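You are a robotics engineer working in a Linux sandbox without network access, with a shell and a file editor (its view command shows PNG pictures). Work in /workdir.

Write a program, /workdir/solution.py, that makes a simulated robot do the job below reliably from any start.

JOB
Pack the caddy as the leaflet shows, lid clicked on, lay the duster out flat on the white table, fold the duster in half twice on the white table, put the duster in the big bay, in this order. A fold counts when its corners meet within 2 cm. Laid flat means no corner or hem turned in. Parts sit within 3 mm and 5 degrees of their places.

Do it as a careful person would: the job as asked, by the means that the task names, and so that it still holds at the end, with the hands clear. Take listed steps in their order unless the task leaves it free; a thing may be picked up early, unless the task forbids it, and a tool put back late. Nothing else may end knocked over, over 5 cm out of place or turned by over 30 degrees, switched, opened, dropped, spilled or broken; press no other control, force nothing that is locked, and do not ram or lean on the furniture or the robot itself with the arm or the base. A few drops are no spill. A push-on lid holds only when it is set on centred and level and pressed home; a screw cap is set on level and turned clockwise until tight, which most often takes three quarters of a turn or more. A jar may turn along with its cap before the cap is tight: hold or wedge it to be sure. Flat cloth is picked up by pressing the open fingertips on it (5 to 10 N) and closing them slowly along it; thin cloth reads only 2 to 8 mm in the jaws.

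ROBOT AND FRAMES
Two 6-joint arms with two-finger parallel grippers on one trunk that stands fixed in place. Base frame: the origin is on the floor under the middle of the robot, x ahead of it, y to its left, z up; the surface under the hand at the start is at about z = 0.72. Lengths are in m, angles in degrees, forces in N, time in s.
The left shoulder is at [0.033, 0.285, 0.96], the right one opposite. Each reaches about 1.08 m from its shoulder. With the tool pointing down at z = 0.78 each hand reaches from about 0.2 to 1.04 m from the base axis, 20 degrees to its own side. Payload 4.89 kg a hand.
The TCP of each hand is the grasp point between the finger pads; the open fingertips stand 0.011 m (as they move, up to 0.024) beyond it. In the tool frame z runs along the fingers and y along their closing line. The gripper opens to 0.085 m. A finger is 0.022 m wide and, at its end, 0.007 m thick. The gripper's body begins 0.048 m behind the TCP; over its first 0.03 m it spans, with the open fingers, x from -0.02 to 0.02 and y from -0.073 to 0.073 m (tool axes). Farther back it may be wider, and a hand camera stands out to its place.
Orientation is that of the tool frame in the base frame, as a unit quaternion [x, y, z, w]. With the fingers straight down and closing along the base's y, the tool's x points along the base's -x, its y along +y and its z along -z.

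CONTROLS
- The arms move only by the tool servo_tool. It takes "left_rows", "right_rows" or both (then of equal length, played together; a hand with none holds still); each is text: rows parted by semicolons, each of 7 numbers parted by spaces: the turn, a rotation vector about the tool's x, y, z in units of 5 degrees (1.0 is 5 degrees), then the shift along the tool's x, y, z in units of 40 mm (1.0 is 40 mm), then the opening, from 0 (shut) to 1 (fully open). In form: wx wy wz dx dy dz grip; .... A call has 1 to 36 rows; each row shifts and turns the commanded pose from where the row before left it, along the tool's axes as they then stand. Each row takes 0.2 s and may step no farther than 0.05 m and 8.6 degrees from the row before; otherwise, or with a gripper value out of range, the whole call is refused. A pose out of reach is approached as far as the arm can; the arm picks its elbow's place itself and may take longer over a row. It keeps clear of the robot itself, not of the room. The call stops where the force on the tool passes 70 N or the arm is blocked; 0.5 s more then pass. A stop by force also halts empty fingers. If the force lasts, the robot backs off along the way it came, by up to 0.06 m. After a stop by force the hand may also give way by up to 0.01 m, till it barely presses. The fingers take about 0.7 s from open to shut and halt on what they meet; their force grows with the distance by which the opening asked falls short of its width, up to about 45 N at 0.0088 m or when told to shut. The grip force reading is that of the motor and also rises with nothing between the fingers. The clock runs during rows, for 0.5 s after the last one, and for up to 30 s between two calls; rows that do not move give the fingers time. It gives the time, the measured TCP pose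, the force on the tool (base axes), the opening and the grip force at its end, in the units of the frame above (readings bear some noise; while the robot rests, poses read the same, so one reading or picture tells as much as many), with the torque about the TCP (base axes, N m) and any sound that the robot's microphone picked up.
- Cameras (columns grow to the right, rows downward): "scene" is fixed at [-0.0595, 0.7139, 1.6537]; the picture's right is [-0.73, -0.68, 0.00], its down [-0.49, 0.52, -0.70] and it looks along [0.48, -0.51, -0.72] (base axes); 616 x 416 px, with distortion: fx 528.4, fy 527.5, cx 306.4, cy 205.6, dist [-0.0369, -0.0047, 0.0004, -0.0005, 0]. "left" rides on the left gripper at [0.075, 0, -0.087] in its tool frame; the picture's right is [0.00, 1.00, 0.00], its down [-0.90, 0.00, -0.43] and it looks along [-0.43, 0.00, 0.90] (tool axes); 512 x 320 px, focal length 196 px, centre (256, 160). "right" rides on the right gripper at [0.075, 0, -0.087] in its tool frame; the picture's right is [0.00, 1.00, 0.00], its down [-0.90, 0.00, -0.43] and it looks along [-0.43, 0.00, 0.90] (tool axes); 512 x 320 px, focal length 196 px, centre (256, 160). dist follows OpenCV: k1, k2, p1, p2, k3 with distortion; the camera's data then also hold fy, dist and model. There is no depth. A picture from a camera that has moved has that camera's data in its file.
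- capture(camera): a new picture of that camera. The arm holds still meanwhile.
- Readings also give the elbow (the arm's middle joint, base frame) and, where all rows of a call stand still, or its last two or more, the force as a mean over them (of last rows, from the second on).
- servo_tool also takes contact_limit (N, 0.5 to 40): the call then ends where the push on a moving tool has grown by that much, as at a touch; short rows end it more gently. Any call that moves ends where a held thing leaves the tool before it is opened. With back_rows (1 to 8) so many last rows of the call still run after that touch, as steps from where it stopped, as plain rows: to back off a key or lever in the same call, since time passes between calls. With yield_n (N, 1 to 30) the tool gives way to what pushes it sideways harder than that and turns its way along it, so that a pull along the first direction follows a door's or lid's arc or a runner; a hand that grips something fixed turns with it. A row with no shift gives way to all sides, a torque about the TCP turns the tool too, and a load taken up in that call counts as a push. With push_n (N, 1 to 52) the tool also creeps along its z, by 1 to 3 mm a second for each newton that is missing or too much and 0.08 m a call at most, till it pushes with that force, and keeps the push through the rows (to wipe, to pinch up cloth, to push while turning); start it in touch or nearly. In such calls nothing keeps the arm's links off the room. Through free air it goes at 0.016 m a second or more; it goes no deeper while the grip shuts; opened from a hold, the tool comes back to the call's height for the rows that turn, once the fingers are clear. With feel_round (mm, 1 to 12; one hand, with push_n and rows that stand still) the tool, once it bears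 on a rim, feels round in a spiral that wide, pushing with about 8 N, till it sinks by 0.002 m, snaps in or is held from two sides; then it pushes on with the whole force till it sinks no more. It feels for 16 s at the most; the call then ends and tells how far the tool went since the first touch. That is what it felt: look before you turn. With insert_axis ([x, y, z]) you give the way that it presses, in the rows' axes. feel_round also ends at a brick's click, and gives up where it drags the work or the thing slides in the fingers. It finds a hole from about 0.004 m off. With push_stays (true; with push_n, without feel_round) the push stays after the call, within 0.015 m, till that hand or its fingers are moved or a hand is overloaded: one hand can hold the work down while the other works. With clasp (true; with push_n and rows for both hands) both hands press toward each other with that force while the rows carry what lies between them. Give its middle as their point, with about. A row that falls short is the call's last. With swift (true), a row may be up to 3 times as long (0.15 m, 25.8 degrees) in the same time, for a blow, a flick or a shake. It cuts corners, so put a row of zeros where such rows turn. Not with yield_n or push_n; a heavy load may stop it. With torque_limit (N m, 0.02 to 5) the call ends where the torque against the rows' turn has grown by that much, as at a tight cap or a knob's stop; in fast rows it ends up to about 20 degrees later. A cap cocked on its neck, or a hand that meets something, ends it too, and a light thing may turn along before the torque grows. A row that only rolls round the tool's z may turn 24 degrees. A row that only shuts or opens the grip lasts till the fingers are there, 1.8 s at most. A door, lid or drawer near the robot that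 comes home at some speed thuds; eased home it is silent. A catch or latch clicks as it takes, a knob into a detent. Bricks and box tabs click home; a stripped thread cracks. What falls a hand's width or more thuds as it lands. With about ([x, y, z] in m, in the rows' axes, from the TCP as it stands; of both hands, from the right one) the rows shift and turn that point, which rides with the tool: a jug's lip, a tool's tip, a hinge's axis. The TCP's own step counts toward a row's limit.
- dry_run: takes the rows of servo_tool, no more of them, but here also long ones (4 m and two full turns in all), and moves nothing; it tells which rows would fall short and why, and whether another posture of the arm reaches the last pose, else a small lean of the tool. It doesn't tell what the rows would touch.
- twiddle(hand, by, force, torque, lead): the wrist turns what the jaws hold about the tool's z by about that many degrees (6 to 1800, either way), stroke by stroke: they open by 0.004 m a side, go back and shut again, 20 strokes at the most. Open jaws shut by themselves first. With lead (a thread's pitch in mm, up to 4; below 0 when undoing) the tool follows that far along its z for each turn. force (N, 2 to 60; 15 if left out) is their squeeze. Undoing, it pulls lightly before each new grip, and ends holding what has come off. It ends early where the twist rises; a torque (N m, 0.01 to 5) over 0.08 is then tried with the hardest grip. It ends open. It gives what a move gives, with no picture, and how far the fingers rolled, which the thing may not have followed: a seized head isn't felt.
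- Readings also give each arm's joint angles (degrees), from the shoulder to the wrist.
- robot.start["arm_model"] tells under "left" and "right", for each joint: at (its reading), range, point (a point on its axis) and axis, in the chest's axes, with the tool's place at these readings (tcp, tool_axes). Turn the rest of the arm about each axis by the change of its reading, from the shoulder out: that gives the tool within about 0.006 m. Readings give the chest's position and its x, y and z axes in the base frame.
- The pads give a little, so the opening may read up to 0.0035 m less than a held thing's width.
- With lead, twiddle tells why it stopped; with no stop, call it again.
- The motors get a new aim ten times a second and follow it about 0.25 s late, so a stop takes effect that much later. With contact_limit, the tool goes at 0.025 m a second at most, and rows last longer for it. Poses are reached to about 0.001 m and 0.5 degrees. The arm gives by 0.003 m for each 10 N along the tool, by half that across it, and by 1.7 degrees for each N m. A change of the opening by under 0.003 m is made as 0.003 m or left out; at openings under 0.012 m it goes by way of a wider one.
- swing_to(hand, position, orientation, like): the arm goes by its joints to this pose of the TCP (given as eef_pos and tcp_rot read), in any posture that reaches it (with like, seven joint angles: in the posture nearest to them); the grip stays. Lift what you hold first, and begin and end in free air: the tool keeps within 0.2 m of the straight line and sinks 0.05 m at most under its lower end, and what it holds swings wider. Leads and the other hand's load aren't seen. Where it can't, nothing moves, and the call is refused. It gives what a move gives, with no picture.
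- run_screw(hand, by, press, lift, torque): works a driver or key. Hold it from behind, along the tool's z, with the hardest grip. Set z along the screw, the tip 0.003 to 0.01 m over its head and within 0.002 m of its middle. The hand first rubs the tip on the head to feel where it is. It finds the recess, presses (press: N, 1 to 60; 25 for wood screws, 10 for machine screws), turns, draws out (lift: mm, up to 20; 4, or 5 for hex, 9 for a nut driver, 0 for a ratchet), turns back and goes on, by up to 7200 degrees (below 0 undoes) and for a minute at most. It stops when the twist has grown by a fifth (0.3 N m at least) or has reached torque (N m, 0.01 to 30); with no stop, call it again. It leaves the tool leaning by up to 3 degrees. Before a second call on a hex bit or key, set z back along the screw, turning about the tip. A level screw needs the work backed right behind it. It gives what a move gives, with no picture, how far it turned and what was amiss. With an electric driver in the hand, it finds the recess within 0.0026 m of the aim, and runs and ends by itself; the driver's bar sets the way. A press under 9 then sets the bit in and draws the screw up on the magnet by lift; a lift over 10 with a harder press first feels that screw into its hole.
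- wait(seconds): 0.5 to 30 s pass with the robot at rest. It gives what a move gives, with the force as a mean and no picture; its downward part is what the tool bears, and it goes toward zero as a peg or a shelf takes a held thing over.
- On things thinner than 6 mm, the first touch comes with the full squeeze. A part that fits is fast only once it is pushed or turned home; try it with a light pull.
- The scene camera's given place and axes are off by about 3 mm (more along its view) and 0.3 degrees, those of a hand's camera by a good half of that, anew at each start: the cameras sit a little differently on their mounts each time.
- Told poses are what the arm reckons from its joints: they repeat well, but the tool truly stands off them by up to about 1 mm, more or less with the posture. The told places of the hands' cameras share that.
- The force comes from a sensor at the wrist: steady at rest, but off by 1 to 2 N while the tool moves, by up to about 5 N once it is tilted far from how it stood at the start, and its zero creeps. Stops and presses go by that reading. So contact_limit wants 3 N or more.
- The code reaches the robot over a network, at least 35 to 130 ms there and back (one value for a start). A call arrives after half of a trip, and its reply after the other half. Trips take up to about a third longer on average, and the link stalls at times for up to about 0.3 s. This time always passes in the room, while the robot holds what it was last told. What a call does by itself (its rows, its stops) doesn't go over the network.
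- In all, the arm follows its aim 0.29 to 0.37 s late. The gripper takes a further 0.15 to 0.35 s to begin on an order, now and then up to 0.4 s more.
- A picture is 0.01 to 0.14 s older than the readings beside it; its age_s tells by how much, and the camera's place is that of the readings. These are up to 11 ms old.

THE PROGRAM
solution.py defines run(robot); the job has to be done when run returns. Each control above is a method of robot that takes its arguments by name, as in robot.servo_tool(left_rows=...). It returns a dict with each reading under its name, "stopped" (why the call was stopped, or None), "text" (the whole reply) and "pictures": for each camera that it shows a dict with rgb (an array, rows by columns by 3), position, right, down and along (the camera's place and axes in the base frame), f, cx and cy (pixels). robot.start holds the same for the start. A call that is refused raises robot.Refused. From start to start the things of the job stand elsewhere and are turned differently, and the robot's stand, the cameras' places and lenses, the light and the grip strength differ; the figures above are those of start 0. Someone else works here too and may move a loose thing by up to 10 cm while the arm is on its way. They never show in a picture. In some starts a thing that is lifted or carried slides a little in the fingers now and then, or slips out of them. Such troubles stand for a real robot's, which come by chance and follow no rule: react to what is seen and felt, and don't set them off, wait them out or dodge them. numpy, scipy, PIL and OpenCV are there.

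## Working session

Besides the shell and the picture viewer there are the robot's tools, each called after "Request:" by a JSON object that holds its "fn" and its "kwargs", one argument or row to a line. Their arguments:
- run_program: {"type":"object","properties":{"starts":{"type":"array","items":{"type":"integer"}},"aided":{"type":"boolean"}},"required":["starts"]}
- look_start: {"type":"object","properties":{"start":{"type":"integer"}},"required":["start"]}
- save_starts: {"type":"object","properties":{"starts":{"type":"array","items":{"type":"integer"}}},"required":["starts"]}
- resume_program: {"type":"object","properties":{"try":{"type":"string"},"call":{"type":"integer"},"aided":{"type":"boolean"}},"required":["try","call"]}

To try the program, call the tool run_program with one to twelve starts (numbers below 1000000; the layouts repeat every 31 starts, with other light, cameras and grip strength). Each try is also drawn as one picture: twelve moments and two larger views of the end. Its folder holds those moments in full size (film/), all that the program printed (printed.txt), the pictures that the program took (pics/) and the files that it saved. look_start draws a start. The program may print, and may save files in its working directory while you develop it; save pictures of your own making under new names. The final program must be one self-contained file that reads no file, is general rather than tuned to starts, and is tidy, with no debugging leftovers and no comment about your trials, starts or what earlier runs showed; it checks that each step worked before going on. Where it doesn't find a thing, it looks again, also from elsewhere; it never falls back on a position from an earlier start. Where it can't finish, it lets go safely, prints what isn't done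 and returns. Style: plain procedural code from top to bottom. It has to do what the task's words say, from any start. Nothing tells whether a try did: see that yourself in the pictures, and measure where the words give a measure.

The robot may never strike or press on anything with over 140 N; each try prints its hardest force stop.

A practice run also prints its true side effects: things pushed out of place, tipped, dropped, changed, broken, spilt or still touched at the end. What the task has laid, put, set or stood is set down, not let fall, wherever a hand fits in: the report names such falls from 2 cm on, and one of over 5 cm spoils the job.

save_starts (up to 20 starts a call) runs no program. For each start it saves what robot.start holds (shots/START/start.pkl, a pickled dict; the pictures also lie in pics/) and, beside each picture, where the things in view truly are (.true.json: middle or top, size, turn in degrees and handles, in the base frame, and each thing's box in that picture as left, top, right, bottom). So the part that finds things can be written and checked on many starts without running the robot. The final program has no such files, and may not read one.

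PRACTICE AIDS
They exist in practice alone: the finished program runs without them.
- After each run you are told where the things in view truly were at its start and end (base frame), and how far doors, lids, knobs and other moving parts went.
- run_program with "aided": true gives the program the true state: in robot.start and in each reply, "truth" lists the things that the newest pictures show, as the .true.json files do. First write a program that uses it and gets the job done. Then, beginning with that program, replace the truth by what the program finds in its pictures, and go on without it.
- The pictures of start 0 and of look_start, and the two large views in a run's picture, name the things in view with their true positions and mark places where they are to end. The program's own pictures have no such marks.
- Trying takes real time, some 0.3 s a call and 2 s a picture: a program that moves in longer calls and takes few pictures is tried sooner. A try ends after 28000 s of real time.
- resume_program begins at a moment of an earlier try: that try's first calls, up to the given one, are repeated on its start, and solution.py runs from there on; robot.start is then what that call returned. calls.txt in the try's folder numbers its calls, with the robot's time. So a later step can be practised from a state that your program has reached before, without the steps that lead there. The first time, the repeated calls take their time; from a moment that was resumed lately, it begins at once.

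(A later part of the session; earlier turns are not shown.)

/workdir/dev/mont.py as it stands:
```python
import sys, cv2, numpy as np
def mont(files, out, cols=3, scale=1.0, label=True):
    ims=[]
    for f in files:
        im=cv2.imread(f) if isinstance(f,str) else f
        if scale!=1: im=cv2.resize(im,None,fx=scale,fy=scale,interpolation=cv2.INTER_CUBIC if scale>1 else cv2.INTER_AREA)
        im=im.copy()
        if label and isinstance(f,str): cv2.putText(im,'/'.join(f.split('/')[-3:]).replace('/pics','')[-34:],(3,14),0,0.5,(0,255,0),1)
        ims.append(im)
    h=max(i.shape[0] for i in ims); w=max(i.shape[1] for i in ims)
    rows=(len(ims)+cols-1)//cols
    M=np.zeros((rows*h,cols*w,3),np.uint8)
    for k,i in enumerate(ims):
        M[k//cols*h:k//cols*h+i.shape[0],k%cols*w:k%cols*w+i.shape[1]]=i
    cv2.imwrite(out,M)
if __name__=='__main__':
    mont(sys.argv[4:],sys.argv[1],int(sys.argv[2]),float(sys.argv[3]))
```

Request:
{"fn": "run_program", "kwargs": {
  "starts": [248,249,250,251,252,253,254,256,257,258,259,260],
  "aided": true
}}

```text
start 248: the program ran to its end; ended at 381 s after 209 calls; force stops 1, the hardest at 70 N; side effects: none; picture: runs/049_start248/film.png
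truly, at the start (base frame, m): little wax tin middle [0.292, 0.03, 0.736], turned 120.0 degrees; cork block middle [0.388, 0.03, 0.735], turned -6.0 degrees; dark filler stick middle [0.547, 0.043, 0.755], turned -90.0 degrees; wax brush middle [0.497, 0.043, 0.767], turned -90.0 degrees; red wax lid middle [0.557, -0.063, 0.725], turned 7.0 degrees; duster middle [0.465, -0.226, 0.744], its own corners [[0.505, -0.272, 0.721], [0.454, -0.365, 0.721], [0.537, -0.259, 0.735], [0.399, -0.083, 0.721]], 21% lying open; white table top [0.517, -0.06, 0.72], turned -90.0 degrees; big bay top [0.444, 0.21, 0.725], turned -90.0 degrees; caddy leaflet middle [0.718, 0.28, 0.853], turned -92.0 degrees; brush holder middle [0.522, 0.043, 0.73], turned -90.0 degrees; polishing caddy middle [0.408, 0.21, 0.734], turned -90.0 degrees
truly, at the end (base frame, m): little wax tin middle [0.292, 0.03, 0.736], turned 120.0 degrees; cork block middle [0.388, 0.03, 0.735], turned -6.0 degrees; dark filler stick middle [0.547, 0.043, 0.755], turned -90.0 degrees; wax brush middle [0.497, 0.043, 0.767], turned -90.0 degrees; red wax lid middle [0.557, -0.063, 0.725], turned 7.0 degrees; duster middle [0.452, 0.196, 0.735], its own corners [[0.498, 0.309, 0.727], [0.528, 0.266, 0.728], [0.525, 0.263, 0.728], [0.523, 0.291, 0.727]], 26% lying open; white table top [0.517, -0.06, 0.72], turned -90.0 degrees; big bay top [0.444, 0.21, 0.725], turned -90.0 degrees; caddy leaflet middle [0.718, 0.28, 0.853], turned -92.0 degrees; polishing caddy middle [0.408, 0.21, 0.734], turned -90.0 degrees; brush holder middle [0.522, 0.043, 0.73], turned -90.0 degrees; upright divider middle [0.453, -0.875, 0.768], turned -90.0 degrees
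bay [4, 26, 28, 31, 52, 53] z[7, 8, 8, 7] 0.26 0.77

start 249: the program ran to its end; ended at 375 s after 200 calls; force stops 0; side effects: none; picture: runs/049_start249/film.png
truly, at the start (base frame, m): little wax tin middle [0.442, 0.018, 0.736], turned 42.0 degrees; cork block middle [0.64, -0.016, 0.735], turned 15.0 degrees; dark filler stick middle [0.754, 0.097, 0.755], turned -88.0 degrees; wax brush middle [0.704, 0.095, 0.767], turned -88.0 degrees; red wax lid middle [0.556, 0.032, 0.725], turned -164.0 degrees; duster middle [0.57, -0.231, 0.751], its own corners [[0.625, -0.23, 0.721], [0.617, -0.347, 0.721], [0.642, -0.243, 0.735], [0.513, -0.122, 0.721]], 17% lying open; white table top [0.667, -0.01, 0.72], turned -90.0 degrees; big bay top [0.594, 0.26, 0.725], turned -90.0 degrees; caddy leaflet middle [0.848, 0.356, 0.853], turned -86.0 degrees; polishing caddy middle [0.558, 0.26, 0.734], turned -90.0 degrees; brush holder middle [0.729, 0.096, 0.73], turned -88.0 degrees
truly, at the end (base frame, m): little wax tin middle [0.442, 0.018, 0.736], turned 42.0 degrees; cork block middle [0.64, -0.016, 0.735], turned 15.0 degrees; dark filler stick middle [0.754, 0.097, 0.755], turned -88.0 degrees; wax brush middle [0.704, 0.095, 0.767], turned -88.0 degrees; red wax lid middle [0.556, 0.032, 0.725], turned -164.0 degrees; duster middle [0.439, -0.363, 0.724], its own corners [[0.361, -0.428, 0.721], [0.38, -0.45, 0.725], [0.367, -0.417, 0.724], [0.373, -0.438, 0.722]], 25% lying open; white table top [0.667, -0.01, 0.72], turned -90.0 degrees; big bay top [0.594, 0.26, 0.725], turned -90.0 degrees; polishing caddy middle [0.558, 0.26, 0.734], turned -90.0 degrees
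<run_path>.Trouble: the duster is out of reach

start 250: the program ran to its end; ended at 763 s after 429 calls; force stops 1, the hardest at 70 N; side effects: none; picture: runs/049_start250/film.png
truly, at the start (base frame, m): little wax tin middle [0.422, 0.07, 0.736], turned -106.0 degrees; cork block middle [0.63, 0.015, 0.735], turned -127.0 degrees; dark filler stick middle [0.692, 0.106, 0.755], turned -94.0 degrees; wax brush middle [0.642, 0.11, 0.767], turned -94.0 degrees; red wax lid middle [0.546, 0.09, 0.725], turned -95.0 degrees; duster middle [0.549, -0.238, 0.745], its own corners [[0.614, -0.241, 0.722], [0.565, -0.352, 0.721], [0.602, -0.242, 0.773], [0.505, -0.115, 0.721]], 21% lying open; white table top [0.667, -0.01, 0.72], turned -90.0 degrees; big bay top [0.594, 0.26, 0.725], turned -90.0 degrees; polishing caddy middle [0.558, 0.26, 0.734], turned -90.0 degrees; brush holder middle [0.667, 0.108, 0.73], turned -94.0 degrees; caddy leaflet middle [0.868, 0.345, 0.853], turned -87.0 degrees
truly, at the end (base frame, m): little wax tin middle [0.422, 0.07, 0.736], turned -106.0 degrees; cork block middle [0.63, 0.015, 0.735], turned -127.0 degrees; dark filler stick middle [0.692, 0.106, 0.755], turned -94.0 degrees; wax brush middle [0.642, 0.11, 0.767], turned -94.0 degrees; red wax lid middle [0.546, 0.09, 0.725], turned -95.0 degrees; duster middle [0.596, 0.246, 0.733], its own corners [[0.621, 0.336, 0.727], [0.651, 0.33, 0.727], [0.626, 0.359, 0.738], [0.641, 0.314, 0.726]], 26% lying open; white table top [0.667, -0.01, 0.72], turned -90.0 degrees; big bay top [0.595, 0.262, 0.725], turned -90.0 degrees; caddy leaflet middle [0.868, 0.345, 0.853], turned -87.0 degrees; polishing caddy middle [0.559, 0.261, 0.734],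 turned -90.0 degrees; brush holder middle [0.667, 0.108, 0.73], turned -94.0 degrees; corner cap middle [0.438, -0.825, 0.739], turned -90.0 degrees; upright divider middle [0.603, -0.825, 0.768], turned -90.0 degrees
bay [19, 26, 30, 31, 40, 49] z[7, 7, 18, 6] 0.26 0.767

start 251: the program ran to its end; ended at 353 s after 190 calls; force stops 0; side effects: wk duster is still touched; picture: runs/049_start251/film.png
truly, at the start (base frame, m): little wax tin middle [0.571, 0.244, 0.736], turned -88.0 degrees; cork block middle [0.653, 0.251, 0.735], turned 77.0 degrees; dark filler stick middle [0.884, 0.192, 0.755], turned -56.0 degrees; wax brush middle [0.843, 0.164, 0.767], turned -56.0 degrees; red wax lid middle [0.675, 0.168, 0.725], turned 48.0 degrees; duster middle [0.675, -0.049, 0.745], its own corners [[0.736, -0.051, 0.721], [0.725, -0.161, 0.721], [0.719, -0.049, 0.765], [0.594, 0.073, 0.725]], 18% lying open; white table top [0.817, 0.14, 0.72], turned -90.0 degrees; big bay top [0.744, 0.41, 0.725], turned -90.0 degrees; polishing caddy middle [0.708, 0.41, 0.734], turned -90.0 degrees
truly, at the end (base frame, m): little wax tin middle [0.571, 0.244, 0.736], turned -88.0 degrees; cork block middle [0.653, 0.251, 0.735], turned 77.0 degrees; dark filler stick middle [0.884, 0.192, 0.755], turned -56.0 degrees; wax brush middle [0.843, 0.164, 0.767], turned -56.0 degrees; red wax lid middle [0.675, 0.168, 0.725], turned 48.0 degrees; duster middle [0.729, -0.049, 0.725], its own corners [[0.58, 0.118, 0.721], [0.581, -0.213, 0.731], [0.817, -0.202, 0.738], [0.808, 0.063, 0.732]], 76% lying open; white table top [0.817, 0.14, 0.72], turned -90.0 degrees; big bay top [0.744, 0.41, 0.725], turned -90.0 degrees; brush holder middle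 [0.864, 0.178, 0.73], turned -56.0 degrees; polishing caddy middle [0.708, 0.41, 0.734], turned -90.0 degrees
TypeError: 'NoneType' object is not subscriptable

start 252: the program ran to its end; ended at 654 s after 346 calls; force stops 0; side effects: none; picture: runs/049_start252/film.png
truly, at the start (base frame, m): little wax tin middle [0.748, 0.176, 0.736], turned 82.0 degrees; cork block middle [0.771, 0.092, 0.735], turned -96.0 degrees; dark filler stick middle [0.882, 0.174, 0.755], turned -95.0 degrees; wax brush middle [0.832, 0.178, 0.767], turned -95.0 degrees; red wax lid middle [0.591, 0.178, 0.725], turned 36.0 degrees; duster middle [0.667, -0.084, 0.744], its own corners [[0.697, -0.107, 0.721], [0.642, -0.182, 0.724], [0.736, -0.105, 0.721], [0.676, 0.031, 0.721]], 15% lying open; white table top [0.817, 0.09, 0.72], turned -90.0 degrees; big bay top [0.744, 0.36, 0.725], turned -90.0 degrees; polishing caddy middle [0.708, 0.36, 0.734], turned -90.0 degrees; brush holder middle [0.857, 0.176, 0.73], turned -95.0 degrees; caddy leaflet middle [1.012, 0.447, 0.853], turned -93.0 degrees
truly, at the end (base frame, m): little wax tin middle [0.748, 0.176, 0.736], turned 82.0 degrees; cork block middle [0.771, 0.092, 0.735], turned -96.0 degrees; dark filler stick middle [0.882, 0.174, 0.755], turned -95.0 degrees; wax brush middle [0.832, 0.178, 0.767], turned -95.0 degrees; red wax lid middle [0.591, 0.178, 0.725], turned 36.0 degrees; duster middle [0.747, 0.356, 0.734], its own corners [[0.822, 0.412, 0.735], [0.822, 0.428, 0.732], [0.824, 0.426, 0.736], [0.822, 0.437, 0.737]], 24% lying open; white table top [0.817, 0.09, 0.72], turned -90.0 degrees; big bay top [0.744, 0.36, 0.725], turned -90.0 degrees; caddy leaflet middle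 [1.012, 0.447, 0.853], turned -93.0 degrees; polishing caddy middle [0.708, 0.36, 0.734], turned -90.0 degrees; brush holder middle [0.857, 0.176, 0.73], turned -95.0 degrees; corner cap middle [0.588, -0.725, 0.739], turned -90.0 degrees; corner cap middle [0.588, -0.767, 0.739], turned -90.0 degrees; corner cap middle [0.588, -0.809, 0.739], turned -90.0 degrees
bay [5, 10, 11, 14, 16, 25] z[15, 12, 16, 17] 0.24 0.751

start 253: the program ran to its end; ended at 671 s after 367 calls; force stops 0; side effects: none; picture: runs/049_start253/film.png
truly, at the start (base frame, m): little wax tin middle [0.57, 0.104, 0.736], turned -103.0 degrees; cork block middle [0.665, 0.08, 0.735], turned 73.0 degrees; dark filler stick middle [0.783, 0.088, 0.755], turned -57.0 degrees; wax brush middle [0.741, 0.06, 0.767], turned -57.0 degrees; red wax lid middle [0.573, -0.015, 0.725], turned 78.0 degrees; duster middle [0.653, -0.205, 0.744], its own corners [[0.705, -0.224, 0.728], [0.655, -0.322, 0.721], [0.651, -0.165, 0.747], [0.668, -0.121, 0.721]], 19% lying open; white table top [0.767, -0.01, 0.72], turned -90.0 degrees; big bay top [0.694, 0.26, 0.725], turned -90.0 degrees; polishing caddy middle [0.658, 0.26, 0.734], turned -90.0 degrees; caddy leaflet middle [0.96, 0.347, 0.853], turned -89.0 degrees; brush holder middle [0.762, 0.074, 0.73], turned -57.0 degrees
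truly, at the end (base frame, m): little wax tin middle [0.57, 0.104, 0.736], turned -103.0 degrees; cork block middle [0.665, 0.08, 0.735], turned 73.0 degrees; dark filler stick middle [0.783, 0.088, 0.755], turned -57.0 degrees; wax brush middle [0.741, 0.06, 0.767], turned -57.0 degrees; red wax lid middle [0.573, -0.015, 0.725], turned 78.0 degrees; duster middle [0.687, 0.257, 0.731], its own corners [[0.772, 0.33, 0.731], [0.753, 0.231, 0.728], [0.768, 0.334, 0.734], [0.758, 0.315, 0.733]], 26% lying open; white table top [0.767, -0.01, 0.72], turned -90.0 degrees; big bay top [0.694, 0.26, 0.725], turned -90.0 degrees; caddy leaflet middle [0.96, 0.347, 0.853], turned -89.0 degrees; polishing caddy middle [0.658, 0.26, 0.734], turned -90.0 degrees; brush holder middle [0.762, 0.074, 0.73], turned -57.0 degrees; corner cap middle [0.538, -0.825, 0.739], turned -90.0 degrees
bay [6, 21, 21, 84, 101, 104] z[11, 8, 14, 13] 0.26 0.755

start 254: the program ran to its end; ended at 387 s after 222 calls; force stops 0; side effects: none; picture: runs/049_start254/film.png
truly, at the start (base frame, m): little wax tin middle [0.734, 0.093, 0.736], turned 93.0 degrees; cork block middle [0.645, 0.155, 0.735], turned -141.0 degrees; dark filler stick middle [0.879, 0.121, 0.755], turned -80.0 degrees; wax brush middle [0.83, 0.112, 0.767], turned -80.0 degrees; red wax lid middle [0.918, 0.012, 0.725], turned 179.0 degrees; duster middle [0.748, -0.14, 0.746], its own corners [[0.792, -0.145, 0.721], [0.767, -0.24, 0.721], [0.771, -0.121, 0.777], [0.688, -0.072, 0.721]], 18% lying open; white table top [0.817, 0.04, 0.72], turned -90.0 degrees; big bay top [0.744, 0.31, 0.725], turned -90.0 degrees; polishing caddy middle [0.708, 0.31, 0.734], turned -90.0 degrees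; caddy leaflet middle [0.993, 0.407, 0.853], turned -91.0 degrees; brush holder middle [0.854, 0.117, 0.73], turned -80.0 degrees
truly, at the end (base frame, m): little wax tin middle [0.734, 0.093, 0.736], turned 93.0 degrees; cork block middle [0.645, 0.155, 0.735], turned -141.0 degrees; dark filler stick middle [0.879, 0.121, 0.755], turned -80.0 degrees; wax brush middle [0.83, 0.112, 0.767], turned -80.0 degrees; red wax lid middle [0.918, 0.012, 0.725], turned 179.0 degrees; duster middle [0.736, 0.302, 0.732], its own corners [[0.807, 0.382, 0.727], [0.81, 0.384, 0.728], [0.809, 0.391, 0.727], [0.812, 0.365, 0.74]], 24% lying open; white table top [0.817, 0.04, 0.72], turned -90.0 degrees; big bay top [0.744, 0.31, 0.725], turned -90.0 degrees; caddy leaflet middle [0.993, 0.407, 0.853], turned -91.0 degrees; polishing caddy middle [0.708, 0.31, 0.734], turned -90.0 degrees; brush holder middle [0.854, 0.117, 0.73], turned -80.0 degrees; corner cap middle [0.588, -0.775, 0.739], turned -90.0 degrees; corner cap middle [0.588, -0.817, 0.739], turned -90.0 degrees
bay [4, 7, 9, 22, 23, 29] z[7, 8, 7, 20] 0.24 0.756

start 256: the program ran to its end; ended at 836 s after 477 calls; force stops 0; side effects: none; picture: runs/049_start256/film.png
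truly, at the start (base frame, m): little wax tin middle [0.549, 0.104, 0.736], turned 88.0 degrees; cork block middle [0.708, 0.112, 0.735], turned 80.0 degrees; dark filler stick middle [0.766, 0.188, 0.755], turned -89.0 degrees; wax brush middle [0.716, 0.187, 0.767], turned -89.0 degrees; red wax lid middle [0.604, 0.201, 0.725], turned 96.0 degrees; duster middle [0.643, -0.107, 0.746], its own corners [[0.693, -0.136, 0.721], [0.62, -0.224, 0.721], [0.704, -0.142, 0.756], [0.601, 0.011, 0.721]], 21% lying open; white table top [0.767, 0.09, 0.72], turned -90.0 degrees; big bay top [0.694, 0.36, 0.725], turned -90.0 degrees; polishing caddy middle [0.658, 0.36, 0.734], turned -90.0 degrees; brush holder middle [0.741, 0.188, 0.73], turned -89.0 degrees; caddy leaflet middle [0.98, 0.427, 0.853], turned -90.0 degrees
truly, at the end (base frame, m): little wax tin middle [0.549, 0.104, 0.736], turned 88.0 degrees; cork block middle [0.708, 0.112, 0.735], turned 80.0 degrees; dark filler stick middle [0.766, 0.188, 0.755], turned -89.0 degrees; wax brush middle [0.716, 0.187, 0.767], turned -89.0 degrees; red wax lid middle [0.604, 0.201, 0.725], turned 96.0 degrees; duster middle [0.664, -0.143, 0.723], its own corners [[0.518, 0.028, 0.726], [0.779, -0.018, 0.73], [0.813, -0.319, 0.721], [0.53, -0.222, 0.734]], 87% lying open; white table top [0.767, 0.09, 0.72], turned -90.0 degrees; big bay top [0.694, 0.36, 0.725], turned -90.0 degrees; polishing caddy middle [0.658, 0.36, 0.734], turned -90.0 degrees

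start 257: the program ran to its end; ended at 643 s after 361 calls; force stops 0; side effects: none; picture: runs/049_start257/film.png
truly, at the start (base frame, m): little wax tin middle [0.486, 0.102, 0.736], turned -165.0 degrees; cork block middle [0.57, 0.108, 0.735], turned -82.0 degrees; dark filler stick middle [0.724, 0.11, 0.755], turned -72.0 degrees; wax brush middle [0.676, 0.094, 0.767], turned -72.0 degrees; red wax lid middle [0.455, -0.005, 0.725], turned 49.0 degrees; duster middle [0.515, -0.21, 0.745], its own corners [[0.58, -0.203, 0.721], [0.567, -0.315, 0.721], [0.559, -0.193, 0.783], [0.431, -0.117, 0.721]], 23% lying open; white table top [0.667, -0.01, 0.72], turned -90.0 degrees; big bay top [0.594, 0.26, 0.725], turned -90.0 degrees; caddy leaflet middle [0.873, 0.328, 0.853], turned -89.0 degrees; polishing caddy middle [0.558, 0.26, 0.734], turned -90.0 degrees; brush holder middle [0.7, 0.102, 0.73], turned -72.0 degrees
truly, at the end (base frame, m): little wax tin middle [0.486, 0.102, 0.736], turned -165.0 degrees; cork block middle [0.57, 0.108, 0.735], turned -82.0 degrees; dark filler stick middle [0.724, 0.11, 0.755], turned -72.0 degrees; wax brush middle [0.676, 0.094, 0.767], turned -72.0 degrees; red wax lid middle [0.455, -0.005, 0.725], turned 49.0 degrees; duster middle [0.577, 0.256, 0.73], its own corners [[0.655, 0.347, 0.728], [0.651, 0.318, 0.73], [0.649, 0.32, 0.73], [0.662, 0.322, 0.736]], 28% lying open; white table top [0.667, -0.01, 0.72], turned -90.0 degrees; big bay top [0.594, 0.26, 0.725], turned -90.0 degrees; caddy leaflet middle [0.873, 0.328, 0.853], turned -89.0 degrees; polishing caddy middle [0.558, 0.26, 0.734], turned -90.0 degrees; brush holder middle [0.7, 0.102, 0.73], turned -72.0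 degrees; corner cap middle [0.438, -0.825, 0.739], turned -90.0 degrees; upright divider middle [0.603, -0.825, 0.768], turned -90.0 degrees; corner cap middle [0.438, -0.867, 0.739], turned -90.0 degrees
bay [3, 13, 14, 27, 28, 29] z[8, 10, 10, 16] 0.28 0.746

start 258: the program ran to its end; ended at 579 s after 306 calls; force stops 0; side effects: none; picture: runs/049_start258/film.png
truly, at the start (base frame, m): little wax tin middle [0.538, 0.064, 0.736], turned -59.0 degrees; cork block middle [0.798, -0.035, 0.735], turned 148.0 degrees; dark filler stick middle [0.744, 0.091, 0.755], turned -89.0 degrees; wax brush middle [0.694, 0.09, 0.767], turned -89.0 degrees; red wax lid middle [0.415, 0.019, 0.725], turned -107.0 degrees; duster middle [0.569, -0.205, 0.748], its own corners [[0.621, -0.213, 0.724], [0.573, -0.304, 0.721], [0.566, -0.163, 0.794], [0.607, -0.137, 0.721]], 18% lying open; white table top [0.667, -0.01, 0.72], turned -90.0 degrees; big bay top [0.594, 0.26, 0.725], turned -90.0 degrees; polishing caddy middle [0.558, 0.26, 0.734], turned -90.0 degrees; caddy leaflet middle [0.875, 0.353, 0.853], turned -90.0 degrees; brush holder middle [0.719, 0.09, 0.73], turned -89.0 degrees
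truly, at the end (base frame, m): little wax tin middle [0.538, 0.064, 0.736], turned -59.0 degrees; cork block middle [0.798, -0.035, 0.735], turned 148.0 degrees; dark filler stick middle [0.744, 0.091, 0.755], turned -89.0 degrees; wax brush middle [0.694, 0.09, 0.767], turned -89.0 degrees; red wax lid middle [0.415, 0.019, 0.725], turned -107.0 degrees; duster middle [0.591, 0.261, 0.731], its own corners [[0.675, 0.316, 0.728], [0.666, 0.326, 0.73], [0.672, 0.326, 0.727], [0.684, 0.319, 0.727]], 25% lying open; white table top [0.667, -0.01, 0.72], turned -90.0 degrees; big bay top [0.594, 0.26, 0.725], turned -90.0 degrees; polishing caddy middle [0.558, 0.26, 0.734], turned -90.0 degrees; caddy leaflet middle [0.875, 0.353, 0.853], turned -90.0 degrees; brush holder middle [0.719, 0.09, 0.73], turned -89.0 degrees; corner cap middle [0.438, -0.825, 0.739], turned -90.0 degrees; upright divider middle [0.603, -0.825, 0.768], turned -90.0 degrees; corner cap middle [0.438, -0.867, 0.739], turned -90.0 degrees
bay [7, 10, 10, 14, 14, 20] z[8, 10, 7, 7] 0.25 0.749

start 259: the program ran to its end; ended at 678 s after 370 calls; force stops 0; side effects: none; picture: runs/049_start259/film.png
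truly, at the start (base frame, m): little wax tin middle [0.617, 0.007, 0.736], turned 13.0 degrees; cork block middle [0.817, 0.01, 0.735], turned 74.0 degrees; dark filler stick middle [0.729, 0.114, 0.755], turned -82.0 degrees; wax brush middle [0.68, 0.106, 0.767], turned -82.0 degrees; red wax lid middle [0.447, 0.075, 0.725], turned 95.0 degrees; duster middle [0.593, -0.191, 0.746], its own corners [[0.633, -0.205, 0.721], [0.607, -0.292, 0.721], [0.599, -0.163, 0.771], [0.558, -0.098, 0.721]], 19% lying open; white table top [0.667, -0.01, 0.72], turned -90.0 degrees; big bay top [0.594, 0.26, 0.725], turned -90.0 degrees; polishing caddy middle [0.558, 0.26, 0.734], turned -90.0 degrees; brush holder middle [0.704, 0.11, 0.73], turned -82.0 degrees; caddy leaflet middle [0.869, 0.326, 0.853], turned -90.0 degrees
truly, at the end (base frame, m): little wax tin middle [0.617, 0.007, 0.736], turned 13.0 degrees; cork block middle [0.817, 0.01, 0.735], turned 74.0 degrees; dark filler stick middle [0.729, 0.114, 0.755], turned -82.0 degrees; wax brush middle [0.68, 0.106, 0.767], turned -82.0 degrees; red wax lid middle [0.447, 0.075, 0.725], turned 95.0 degrees; duster middle [0.592, 0.243, 0.736], its own corners [[0.649, 0.122, 0.748], [0.661, 0.295, 0.726], [0.683, 0.331, 0.738], [0.669, 0.344, 0.735]], 31% lying open; white table top [0.667, -0.01, 0.72], turned -90.0 degrees; big bay top [0.594, 0.26, 0.725], turned -90.0 degrees; caddy leaflet middle [0.869, 0.326, 0.853], turned -90.0 degrees; polishing caddy middle [0.558, 0.26, 0.734], turned -90.0 degrees; brush holder middle [0.704, 0.11, 0.73], turned -82.0 degrees; corner cap middle [0.438, -0.825, 0.739], turned -90.0 degrees; upright divider middle [0.603, -0.825, 0.768], turned -90.0 degrees;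 corner cap middle [0.438, -0.867, 0.739], turned -90.0 degrees
bay [19, 44, 50, 175, 212, 223] z[28, 6, 18, 15] 0.31 0.774

start 260: the program ran to its end; ended at 524 s after 283 calls; force stops 0; side effects: none; picture: runs/049_start260/film.png
truly, at the start (base frame, m): little wax tin middle [0.555, 0.245, 0.736], turned 140.0 degrees; cork block middle [0.581, 0.162, 0.735], turned 16.0 degrees; dark filler stick middle [0.845, 0.235, 0.755], turned -101.0 degrees; wax brush middle [0.796, 0.245, 0.767], turned -101.0 degrees; red wax lid middle [0.64, 0.249, 0.725], turned -9.0 degrees; duster middle [0.75, -0.007, 0.749], its own corners [[0.792, -0.021, 0.721], [0.723, -0.11, 0.721], [0.792, 0.005, 0.771], [0.712, 0.106, 0.721]], 16% lying open; white table top [0.767, 0.14, 0.72], turned -90.0 degrees; big bay top [0.694, 0.41, 0.725], turned -90.0 degrees; polishing caddy middle [0.658, 0.41, 0.734], turned -90.0 degrees; brush holder middle [0.821, 0.24, 0.73], turned -101.0 degrees
truly, at the end (base frame, m): little wax tin middle [0.555, 0.245, 0.736], turned 140.0 degrees; cork block middle [0.581, 0.162, 0.735], turned 16.0 degrees; dark filler stick middle [0.845, 0.235, 0.755], turned -101.0 degrees; wax brush middle [0.796, 0.245, 0.767], turned -101.0 degrees; red wax lid middle [0.64, 0.249, 0.725], turned -9.0 degrees; duster middle [0.679, 0.397, 0.736], its own corners [[0.791, 0.454, 0.727], [0.796, 0.439, 0.727], [0.73, 0.282, 0.737], [0.77, 0.441, 0.727]], 30% lying open; white table top [0.767, 0.14, 0.72], turned -90.0 degrees; big bay top [0.694, 0.41, 0.725], turned -90.0 degrees; caddy leaflet middle [0.96, 0.504, 0.853], turned -95.0 degrees; polishing caddy middle [0.658, 0.41, 0.734], turned -90.0 degrees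; brush holder middle [0.821, 0.24, 0.73], turned -101.0 degrees; corner cap middle [0.538, -0.675, 0.739], turned -90.0 degrees; corner cap middle [0.538, -0.717, 0.739], turned -90.0 degrees; corner cap middle [0.538, -0.759, 0.739], turned -90.0 degrees; upright divider middle [0.703, -0.675, 0.768], turned -90.0 degrees; corner cap middle [0.538, -0.801, 0.739], turned -90.0 degrees
bay [16, 25, 26, 164, 171, 183] z[7, 7, 17, 7] 0.3 0.771
```

```bash
cd /workdir; dev/sm 049; tail -12 runs/049_start251/log.txt | cut -c1-200
```

```text
248 0 0 0.045 | 19 > 68 > 98(s4 c6 h2)  || flat z[1,1,1,3] r1.9 l1.9 [[-29,3,10],[-30,-4,11]] [[-33,4,10],[-32,-3,11]] [[-33,4,10],[-32,-4,11]]  || fold1 [34, 35] r2.6 b0.0 [[-18,23,1],[6,-19,3]] [[-16,26,1],[5,-20,4]]  || fold2 49 l4.5 b0.0  || bay 53
249 1 0 0.045 | 15 . 56 > 68 > 98(s3 c9 h1)  || flat z[1,10,1,1] r2.4 l2.9 [[3,4,3],[0,-12,3]] [[2,4,3],[0,-12,3]] [[1,5,3],[7,-7,0]]  || fold1 [6, 10] r3.5 b0.6 [[-4,-14,2],[-12,17,4]] [[-2,-16,2],[-11,18,3]]  || fold2 35
250 1 0 0.0 | 19 > 40 > 45 > 42 > !arm did not 42 > 46 > 83 i54 84 i47 84 i43 84 i42 84 i42 84 > 95(s6 c15 h3) i15 96(s7 c8 h2)  || flat z[10,6,7,1] r2.4 l2.0 [[-7,-10,16],[14,-45,24]] [[-8,-8,16],[31,-42,0]] [[-8,7,17],[32,-27,0]]  || fold1 [20, 41] l2.8 b0.0 [[0,10,3],[22,-2,3]] [[24,-3,2],[3,12,5]]  || fold2 37 l3.6 b0.0  || bay 49
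251 1 0 0.045 | 16 > 47 > 73 > r0.0 !pinch did not 68 > 87 i49 88 i34 87 i34 87 i38 87 >
252 1 1 0.045 | 13 > 39 > !arm did not 39 > 59 > 85 i43 85 i44 85 i40 85 > 91 i45 90 i37 97(s6 c7 h3)  || flat z[3,4,1,14] l2.4 r2.0 [[1,-7,0],[0,0,3]] [[1,-7,1],[0,1,3]] [[0,-6,1],[0,2,3]]  || fold1 [4, 6] r3.5 b0.8 [[-13,-4,3],[-14,-5,10]] [[-11,-2,2],[-6,0,3]]  || fold2 13 l4.8 b0.0  || bay 25
253 0 1 0.0 | 17 . 65 > 81 i54 80 i25 83 i69 80 i24 81 i22 81 i15 81 i15 82 > 99(s4 c16 h1) i16 99(s7 c13 h1) > 86 i47 94 i44 99(s4 c13 h1) i13 99(s5 c8 h2)  || flat z[1,9,1,16] r2.0 l2.0 [[-108,-5,2],[-5,8,5]] [[-117,-29,1],[-5,8,5]] [[-116,-29,1],[-5,8,3]]  || fold1 [10, 120] r2.9 b0.0 [[6,34,5],[0,34,11]] [[7,36,5],[1,35,8]]  || fold2 76 l3.2 b0.0  || bay 104
254 1 1 0.045 | 17 . 48 > 88 i59 96(s8 c17 h2) i17 96(s10 c9 h2)  || flat z[1,1,1,17] r2.0 l2.8 [[25,-7,2],[-2,-11,14]] [[24,-7,3],[-3,-10,14]] [[27,-9,3],[4,-3,9]]  || fold1 [10, 28] r3.6 b0.0 [[1,0,3],[-7,-24,8]] [[1,0,3],[-6,-25,9]]  || fold2 31 l6.7 b0.0  || bay 29
256 1 1 0.045 | 20 > 56 > 58 > 80 i53 83 i46 85 i40 84 i36 87 i34 89 i16 29 i66 34 > 54 > 65 > 88 i38 87 i49 87 i38 88 > 85 i54 85 i43 85 i42 85 i41 86 i39 86 i40 86 i37 86 > !duster would not  || flat z[6,10,1,14]
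257 1 1 0.0 | 21 > 73 > 96(s13 c9 h3) i11 96(s14 c8 h3) i9 96(s15 c8 h3) i15 96(s16 c8 h4) > 97(s6 c16 h1) i16 97(s6 c12 h1) i12 97(s6 c13 h1) > 88 i39 90 i37 96(s8 c11 h6) i11 96(s7 c4 h3)  || flat z[11,20,1,15] r2.1 l2.1 [[8,-3,5],[-2,-7,1]] [[8,-3,5],[-2,-7,1]] [[8,-3,4],[-2,-7,1]]  || fold1 [7, 9] l3.6 b0.0 [[-11,7,17],[-12,-21,27]] [[-2,9,0],[7,-6,12]]  || fold2 21 l3.6 b0.0  || bay 29
258 0 0 0.0 | 16 . 39 > 62 > 96(s20 c7 h4) i20 96(s18 c7 h4) i15 96(s17 c7 h4) i14 96(s21 c10 h9) > 98(s2 c11 h9) i9 98(s3 c10 h9) i12 99(s3 c6 h2)  || flat z[5,1,1,13] l10.8 r1.9 [[-12,-9,14],[-6,-6,4]] [[-13,-8,14],[-5,-6,4]] [[-14,-7,15],[-4,-6,3]]  || fold1 [8, 22] l10.8 b0.9 [[-4,-1,6],[2,-10,7]] [[-5,2,3],[2,-7,4]]  || fold2 12 l3.6 b0.0  || bay 20
259 0 0 0.0 | 18 . 42 > 50 > 63 > 87 i28 88 i36 88 i39 88 i38 88 > 88 i35 88 i37 90 i34 96(s9 c8 h3)  || flat z[1,5,5,5] l1.9 r2.4 [[8,4,7],[16,-4,3]] [[7,5,8],[15,-3,3]] [[5,4,0],[-13,4,5]]  || fold1 [6, 15] r6.4 b0.2 [[26,0,2],[17,-34,17]] [[27,1,4],[16,-34,19]]  || fold2 45 l3.2 b1.0  || bay 223
260 0 1 0.045 | 15 > 50 > 94 i14 95 i8 94 i9 94 i12 94 > 98(s8 c4 h1)  || flat z[1,13,8,1] l2.4 r1.9 [[-11,-14,25],[-3,1,6]] [[-10,-14,25],[-3,2,4]] [[14,-10,15],[0,2,1]]  || fold1 [2, 23] r3.6 b0.9 [[-9,13,0],[-13,10,4]] [[-9,12,0],[-13,10,1]]  || fold2 23 l2.9 b1.0  || bay 183
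    ~~~~^^^^^^^^^^^^^^^
  File "solution.py", line 1995, in run
    try: lay_out_flat(robot)
         ~~~~~~~~~~~~^^^^^^^
  File "solution.py", line 1812, in lay_out_flat
    hang_and_lay(robot, lay)
    ~~~~~~~~~~~~^^^^^^^^^^^^
  File "solution.py", line 1741, in hang_and_lay
    carry_through(robot, stations_of(lay)[:4], 0.18)
                         ~~~~~~~~~~~~~~~~^^^^
TypeError: 'NoneType' object is not subscriptable
```

```bash
cd /workdir
cat dev/env.py; cat dev/vf.py; grep -n -A3 "carry_through<fold_in_half" runs/049_start248/log.txt | head -20 | cut -c1-260
```

```text
import glob,pickle,sys,json,os
sys.path.insert(0,'/workdir/dev')
from mont import mont
def log(*a): pass
for f in sorted(glob.glob('/workdir/src/*.py')): exec(compile(open(f).read(),f,'exec'))
now['shoulder']={h:np.array([0.06,0.42*SIDE[h],0.96]) for h in HANDS}
def views(run):
    V=pickle.load(open(run+'/views.pkl','rb'))
    for v in V:
        v['rgb']=cv2.imdecode(v['png'],1); v['free']=gripper_free(v); v['colour']=balanced(v)
    return V
def runs(n): return sorted(glob.glob('/workdir/runs/%03d_*'%n),key=lambda d:(len(d),d))
def show(colour):
    return np.ascontiguousarray(np.clip(colour[::-1,::-1,::-1]*200,0,255).astype(np.uint8))
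def px(grid,p):
    c=(np.asarray(p)[:2]-grid['low'])/grid['cell']
    return (int(round(grid['shape'][1]-1-c[1])),int(round(grid['shape'][0]-1-c[0])))
now["places"]={}; now["feet"]={}; now["held"]=[]
exec(open("/workdir/dev/lab.py").read())
from env import *
# vf.py run layers starts...: close-ups of a fold
n=int(sys.argv[1]); k=int(sys.argv[2]); rows=[]
for s in sys.argv[3:]:
    V=views('/workdir/runs/%03d_start%s'%(n,s)); idx=[i for i,v in enumerate(V) if 'fold_in_half' in v['who'] and 'look_at_duster' not in v['who']]
    groups=np.split(idx,np.flatnonzero(np.diff(idx)>1)+1); g=groups[k-1]; ims=[]
    for i in g:
        v=V[i]; im=np.ascontiguousarray(v['rgb'][20:290,66:446,::-1])
        for c in v['truth']['duster']['own_corners']: cv2.circle(im,tuple(np.round(project(v,np.array(c))-[66,20]).astype(int).tolist()),4,(0,0,255),1)
        cv2.putText(im,'%s.%d %s %s'%(s,i,v['hand'][0],v['who'][0][:8]),(2,20),0,0.7,(0,0,255),2); ims.append(im)
    ims=(ims+[np.zeros_like(ims[0])]*14)[:14]; rows+=ims
mont(rows,'/workdir/view/a.png',7,0.62)
195:#102 191.1 carry_through<fold_in_half   L8[0.6432 -0.1745 0.7890|87.4 -0.2 0.0] F[-0.3, -0.7, -0.1] w0.0019 R8[0.6303 -0.4563 0.7889|87.6 0.4 -0.1] F[0.0, 0.2, -0.6] w0.0019
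196-   K [[335, -469, 721], [631, -480, 764], [644, -157, 765], [354, -139, 722]]
197:#103 194.2 carry_through<fold_in_half   L12[0.4871 -0.1631 0.7984|87.9 0.0 0.0] F[-0.3, -0.6, 0.6] w0.0019 R12[0.4764 -0.4452 0.7990|87.6 0.0 0.2] F[0.6, -0.2, -0.3] w0.0019
198-   K [[335, -469, 721], [477, -469, 774], [488, -145, 774], [353, -139, 723]]
199-#104 capture 27 right aimed<fold_in_half [[0.335, -0.469, 0.721], [0.477, -0.469, 0.774], [0.488, -0.145, 0.774], [0.353, -0.139, 0.723]] 0.6 0.79
200-#105 capture 28 left aimed<fold_in_half [[0.335, -0.469, 0.721], [0.477, -0.469, 0.774], [0.488, -0.145, 0.774], [0.353, -0.139, 0.723]] 0.6 0.79
--
203:#106 198.0 carry_through<fold_in_half   L14[0.3883 -0.1650 0.7518|86.4 0.1 -0.1] F[0.2, -0.6, 0.4] w0.0019 R14[0.3694 -0.4522 0.7538|86.6 0.7 14.9] F[1.0, -0.3, 0.5] w0.0019
204-   K [[304, -469, 721], [370, -470, 725], [390, -147, 728], [332, -140, 723]]
205-#107 capture 29 right let_go<fold_in_half [[0.304, -0.469, 0.721], [0.37, -0.47, 0.725], [0.39, -0.147, 0.728], [0.332, -0.14, 0.723]] 0.55 0.75
206-#108 capture 30 left let_go<fold_in_half [[0.304, -0.469, 0.721], [0.37, -0.47, 0.725], [0.39, -0.147, 0.728], [0.332, -0.14, 0.723]] 0.55 0.75
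--
303:#160 294.4 carry_through<fold_in_half   R6[0.3667 -0.3961 0.7891|-7.7 -0.1 0.1] F[0.3, -0.4, -0.9] w0.0026
304-   K [[311, -412, 766], [336, -398, 779], [366, -149, 731], [335, -143, 721]]
305-#161 capture 41 right left_behind<fold_in_half [[0.31, -0.412, 0.766], [0.336, -0.398, 0.779], [0.366, -0.149, 0.731], [0.335, -0.143, 0.721]] 0.47 0.794
306-BEHIND right 0.0 [0.766, 0.779, 0.731, 0.721]
307:#162 297.4 carry_through<fold_in_half   R11[0.3838 -0.2585 0.7984|-7.3 0.3 -0.3] F[0.2, -0.3, -0.6] w0.0026
308-   K [[325, -270, 774], [354, -260, 788], [366, -149, 731], [335, -143, 721]]
309-#163 capture 42 right aimed<fold_in_half [[0.325, -0.271, 0.774], [0.354, -0.26, 0.788], [0.366, -0.149, 0.731], [0.335, -0.143, 0.721]] 0.31 0.803
310-TARGET [0.3331, -0.1406] [-0.0066, -0.0044] [[-0.0022, -0.0022], [-0.0041, -0.0337]]
```

```bash
cd /workdir/dev; python3 vf.py 049 1 248 250 253 254 258 260
```

```text
(no output)
```

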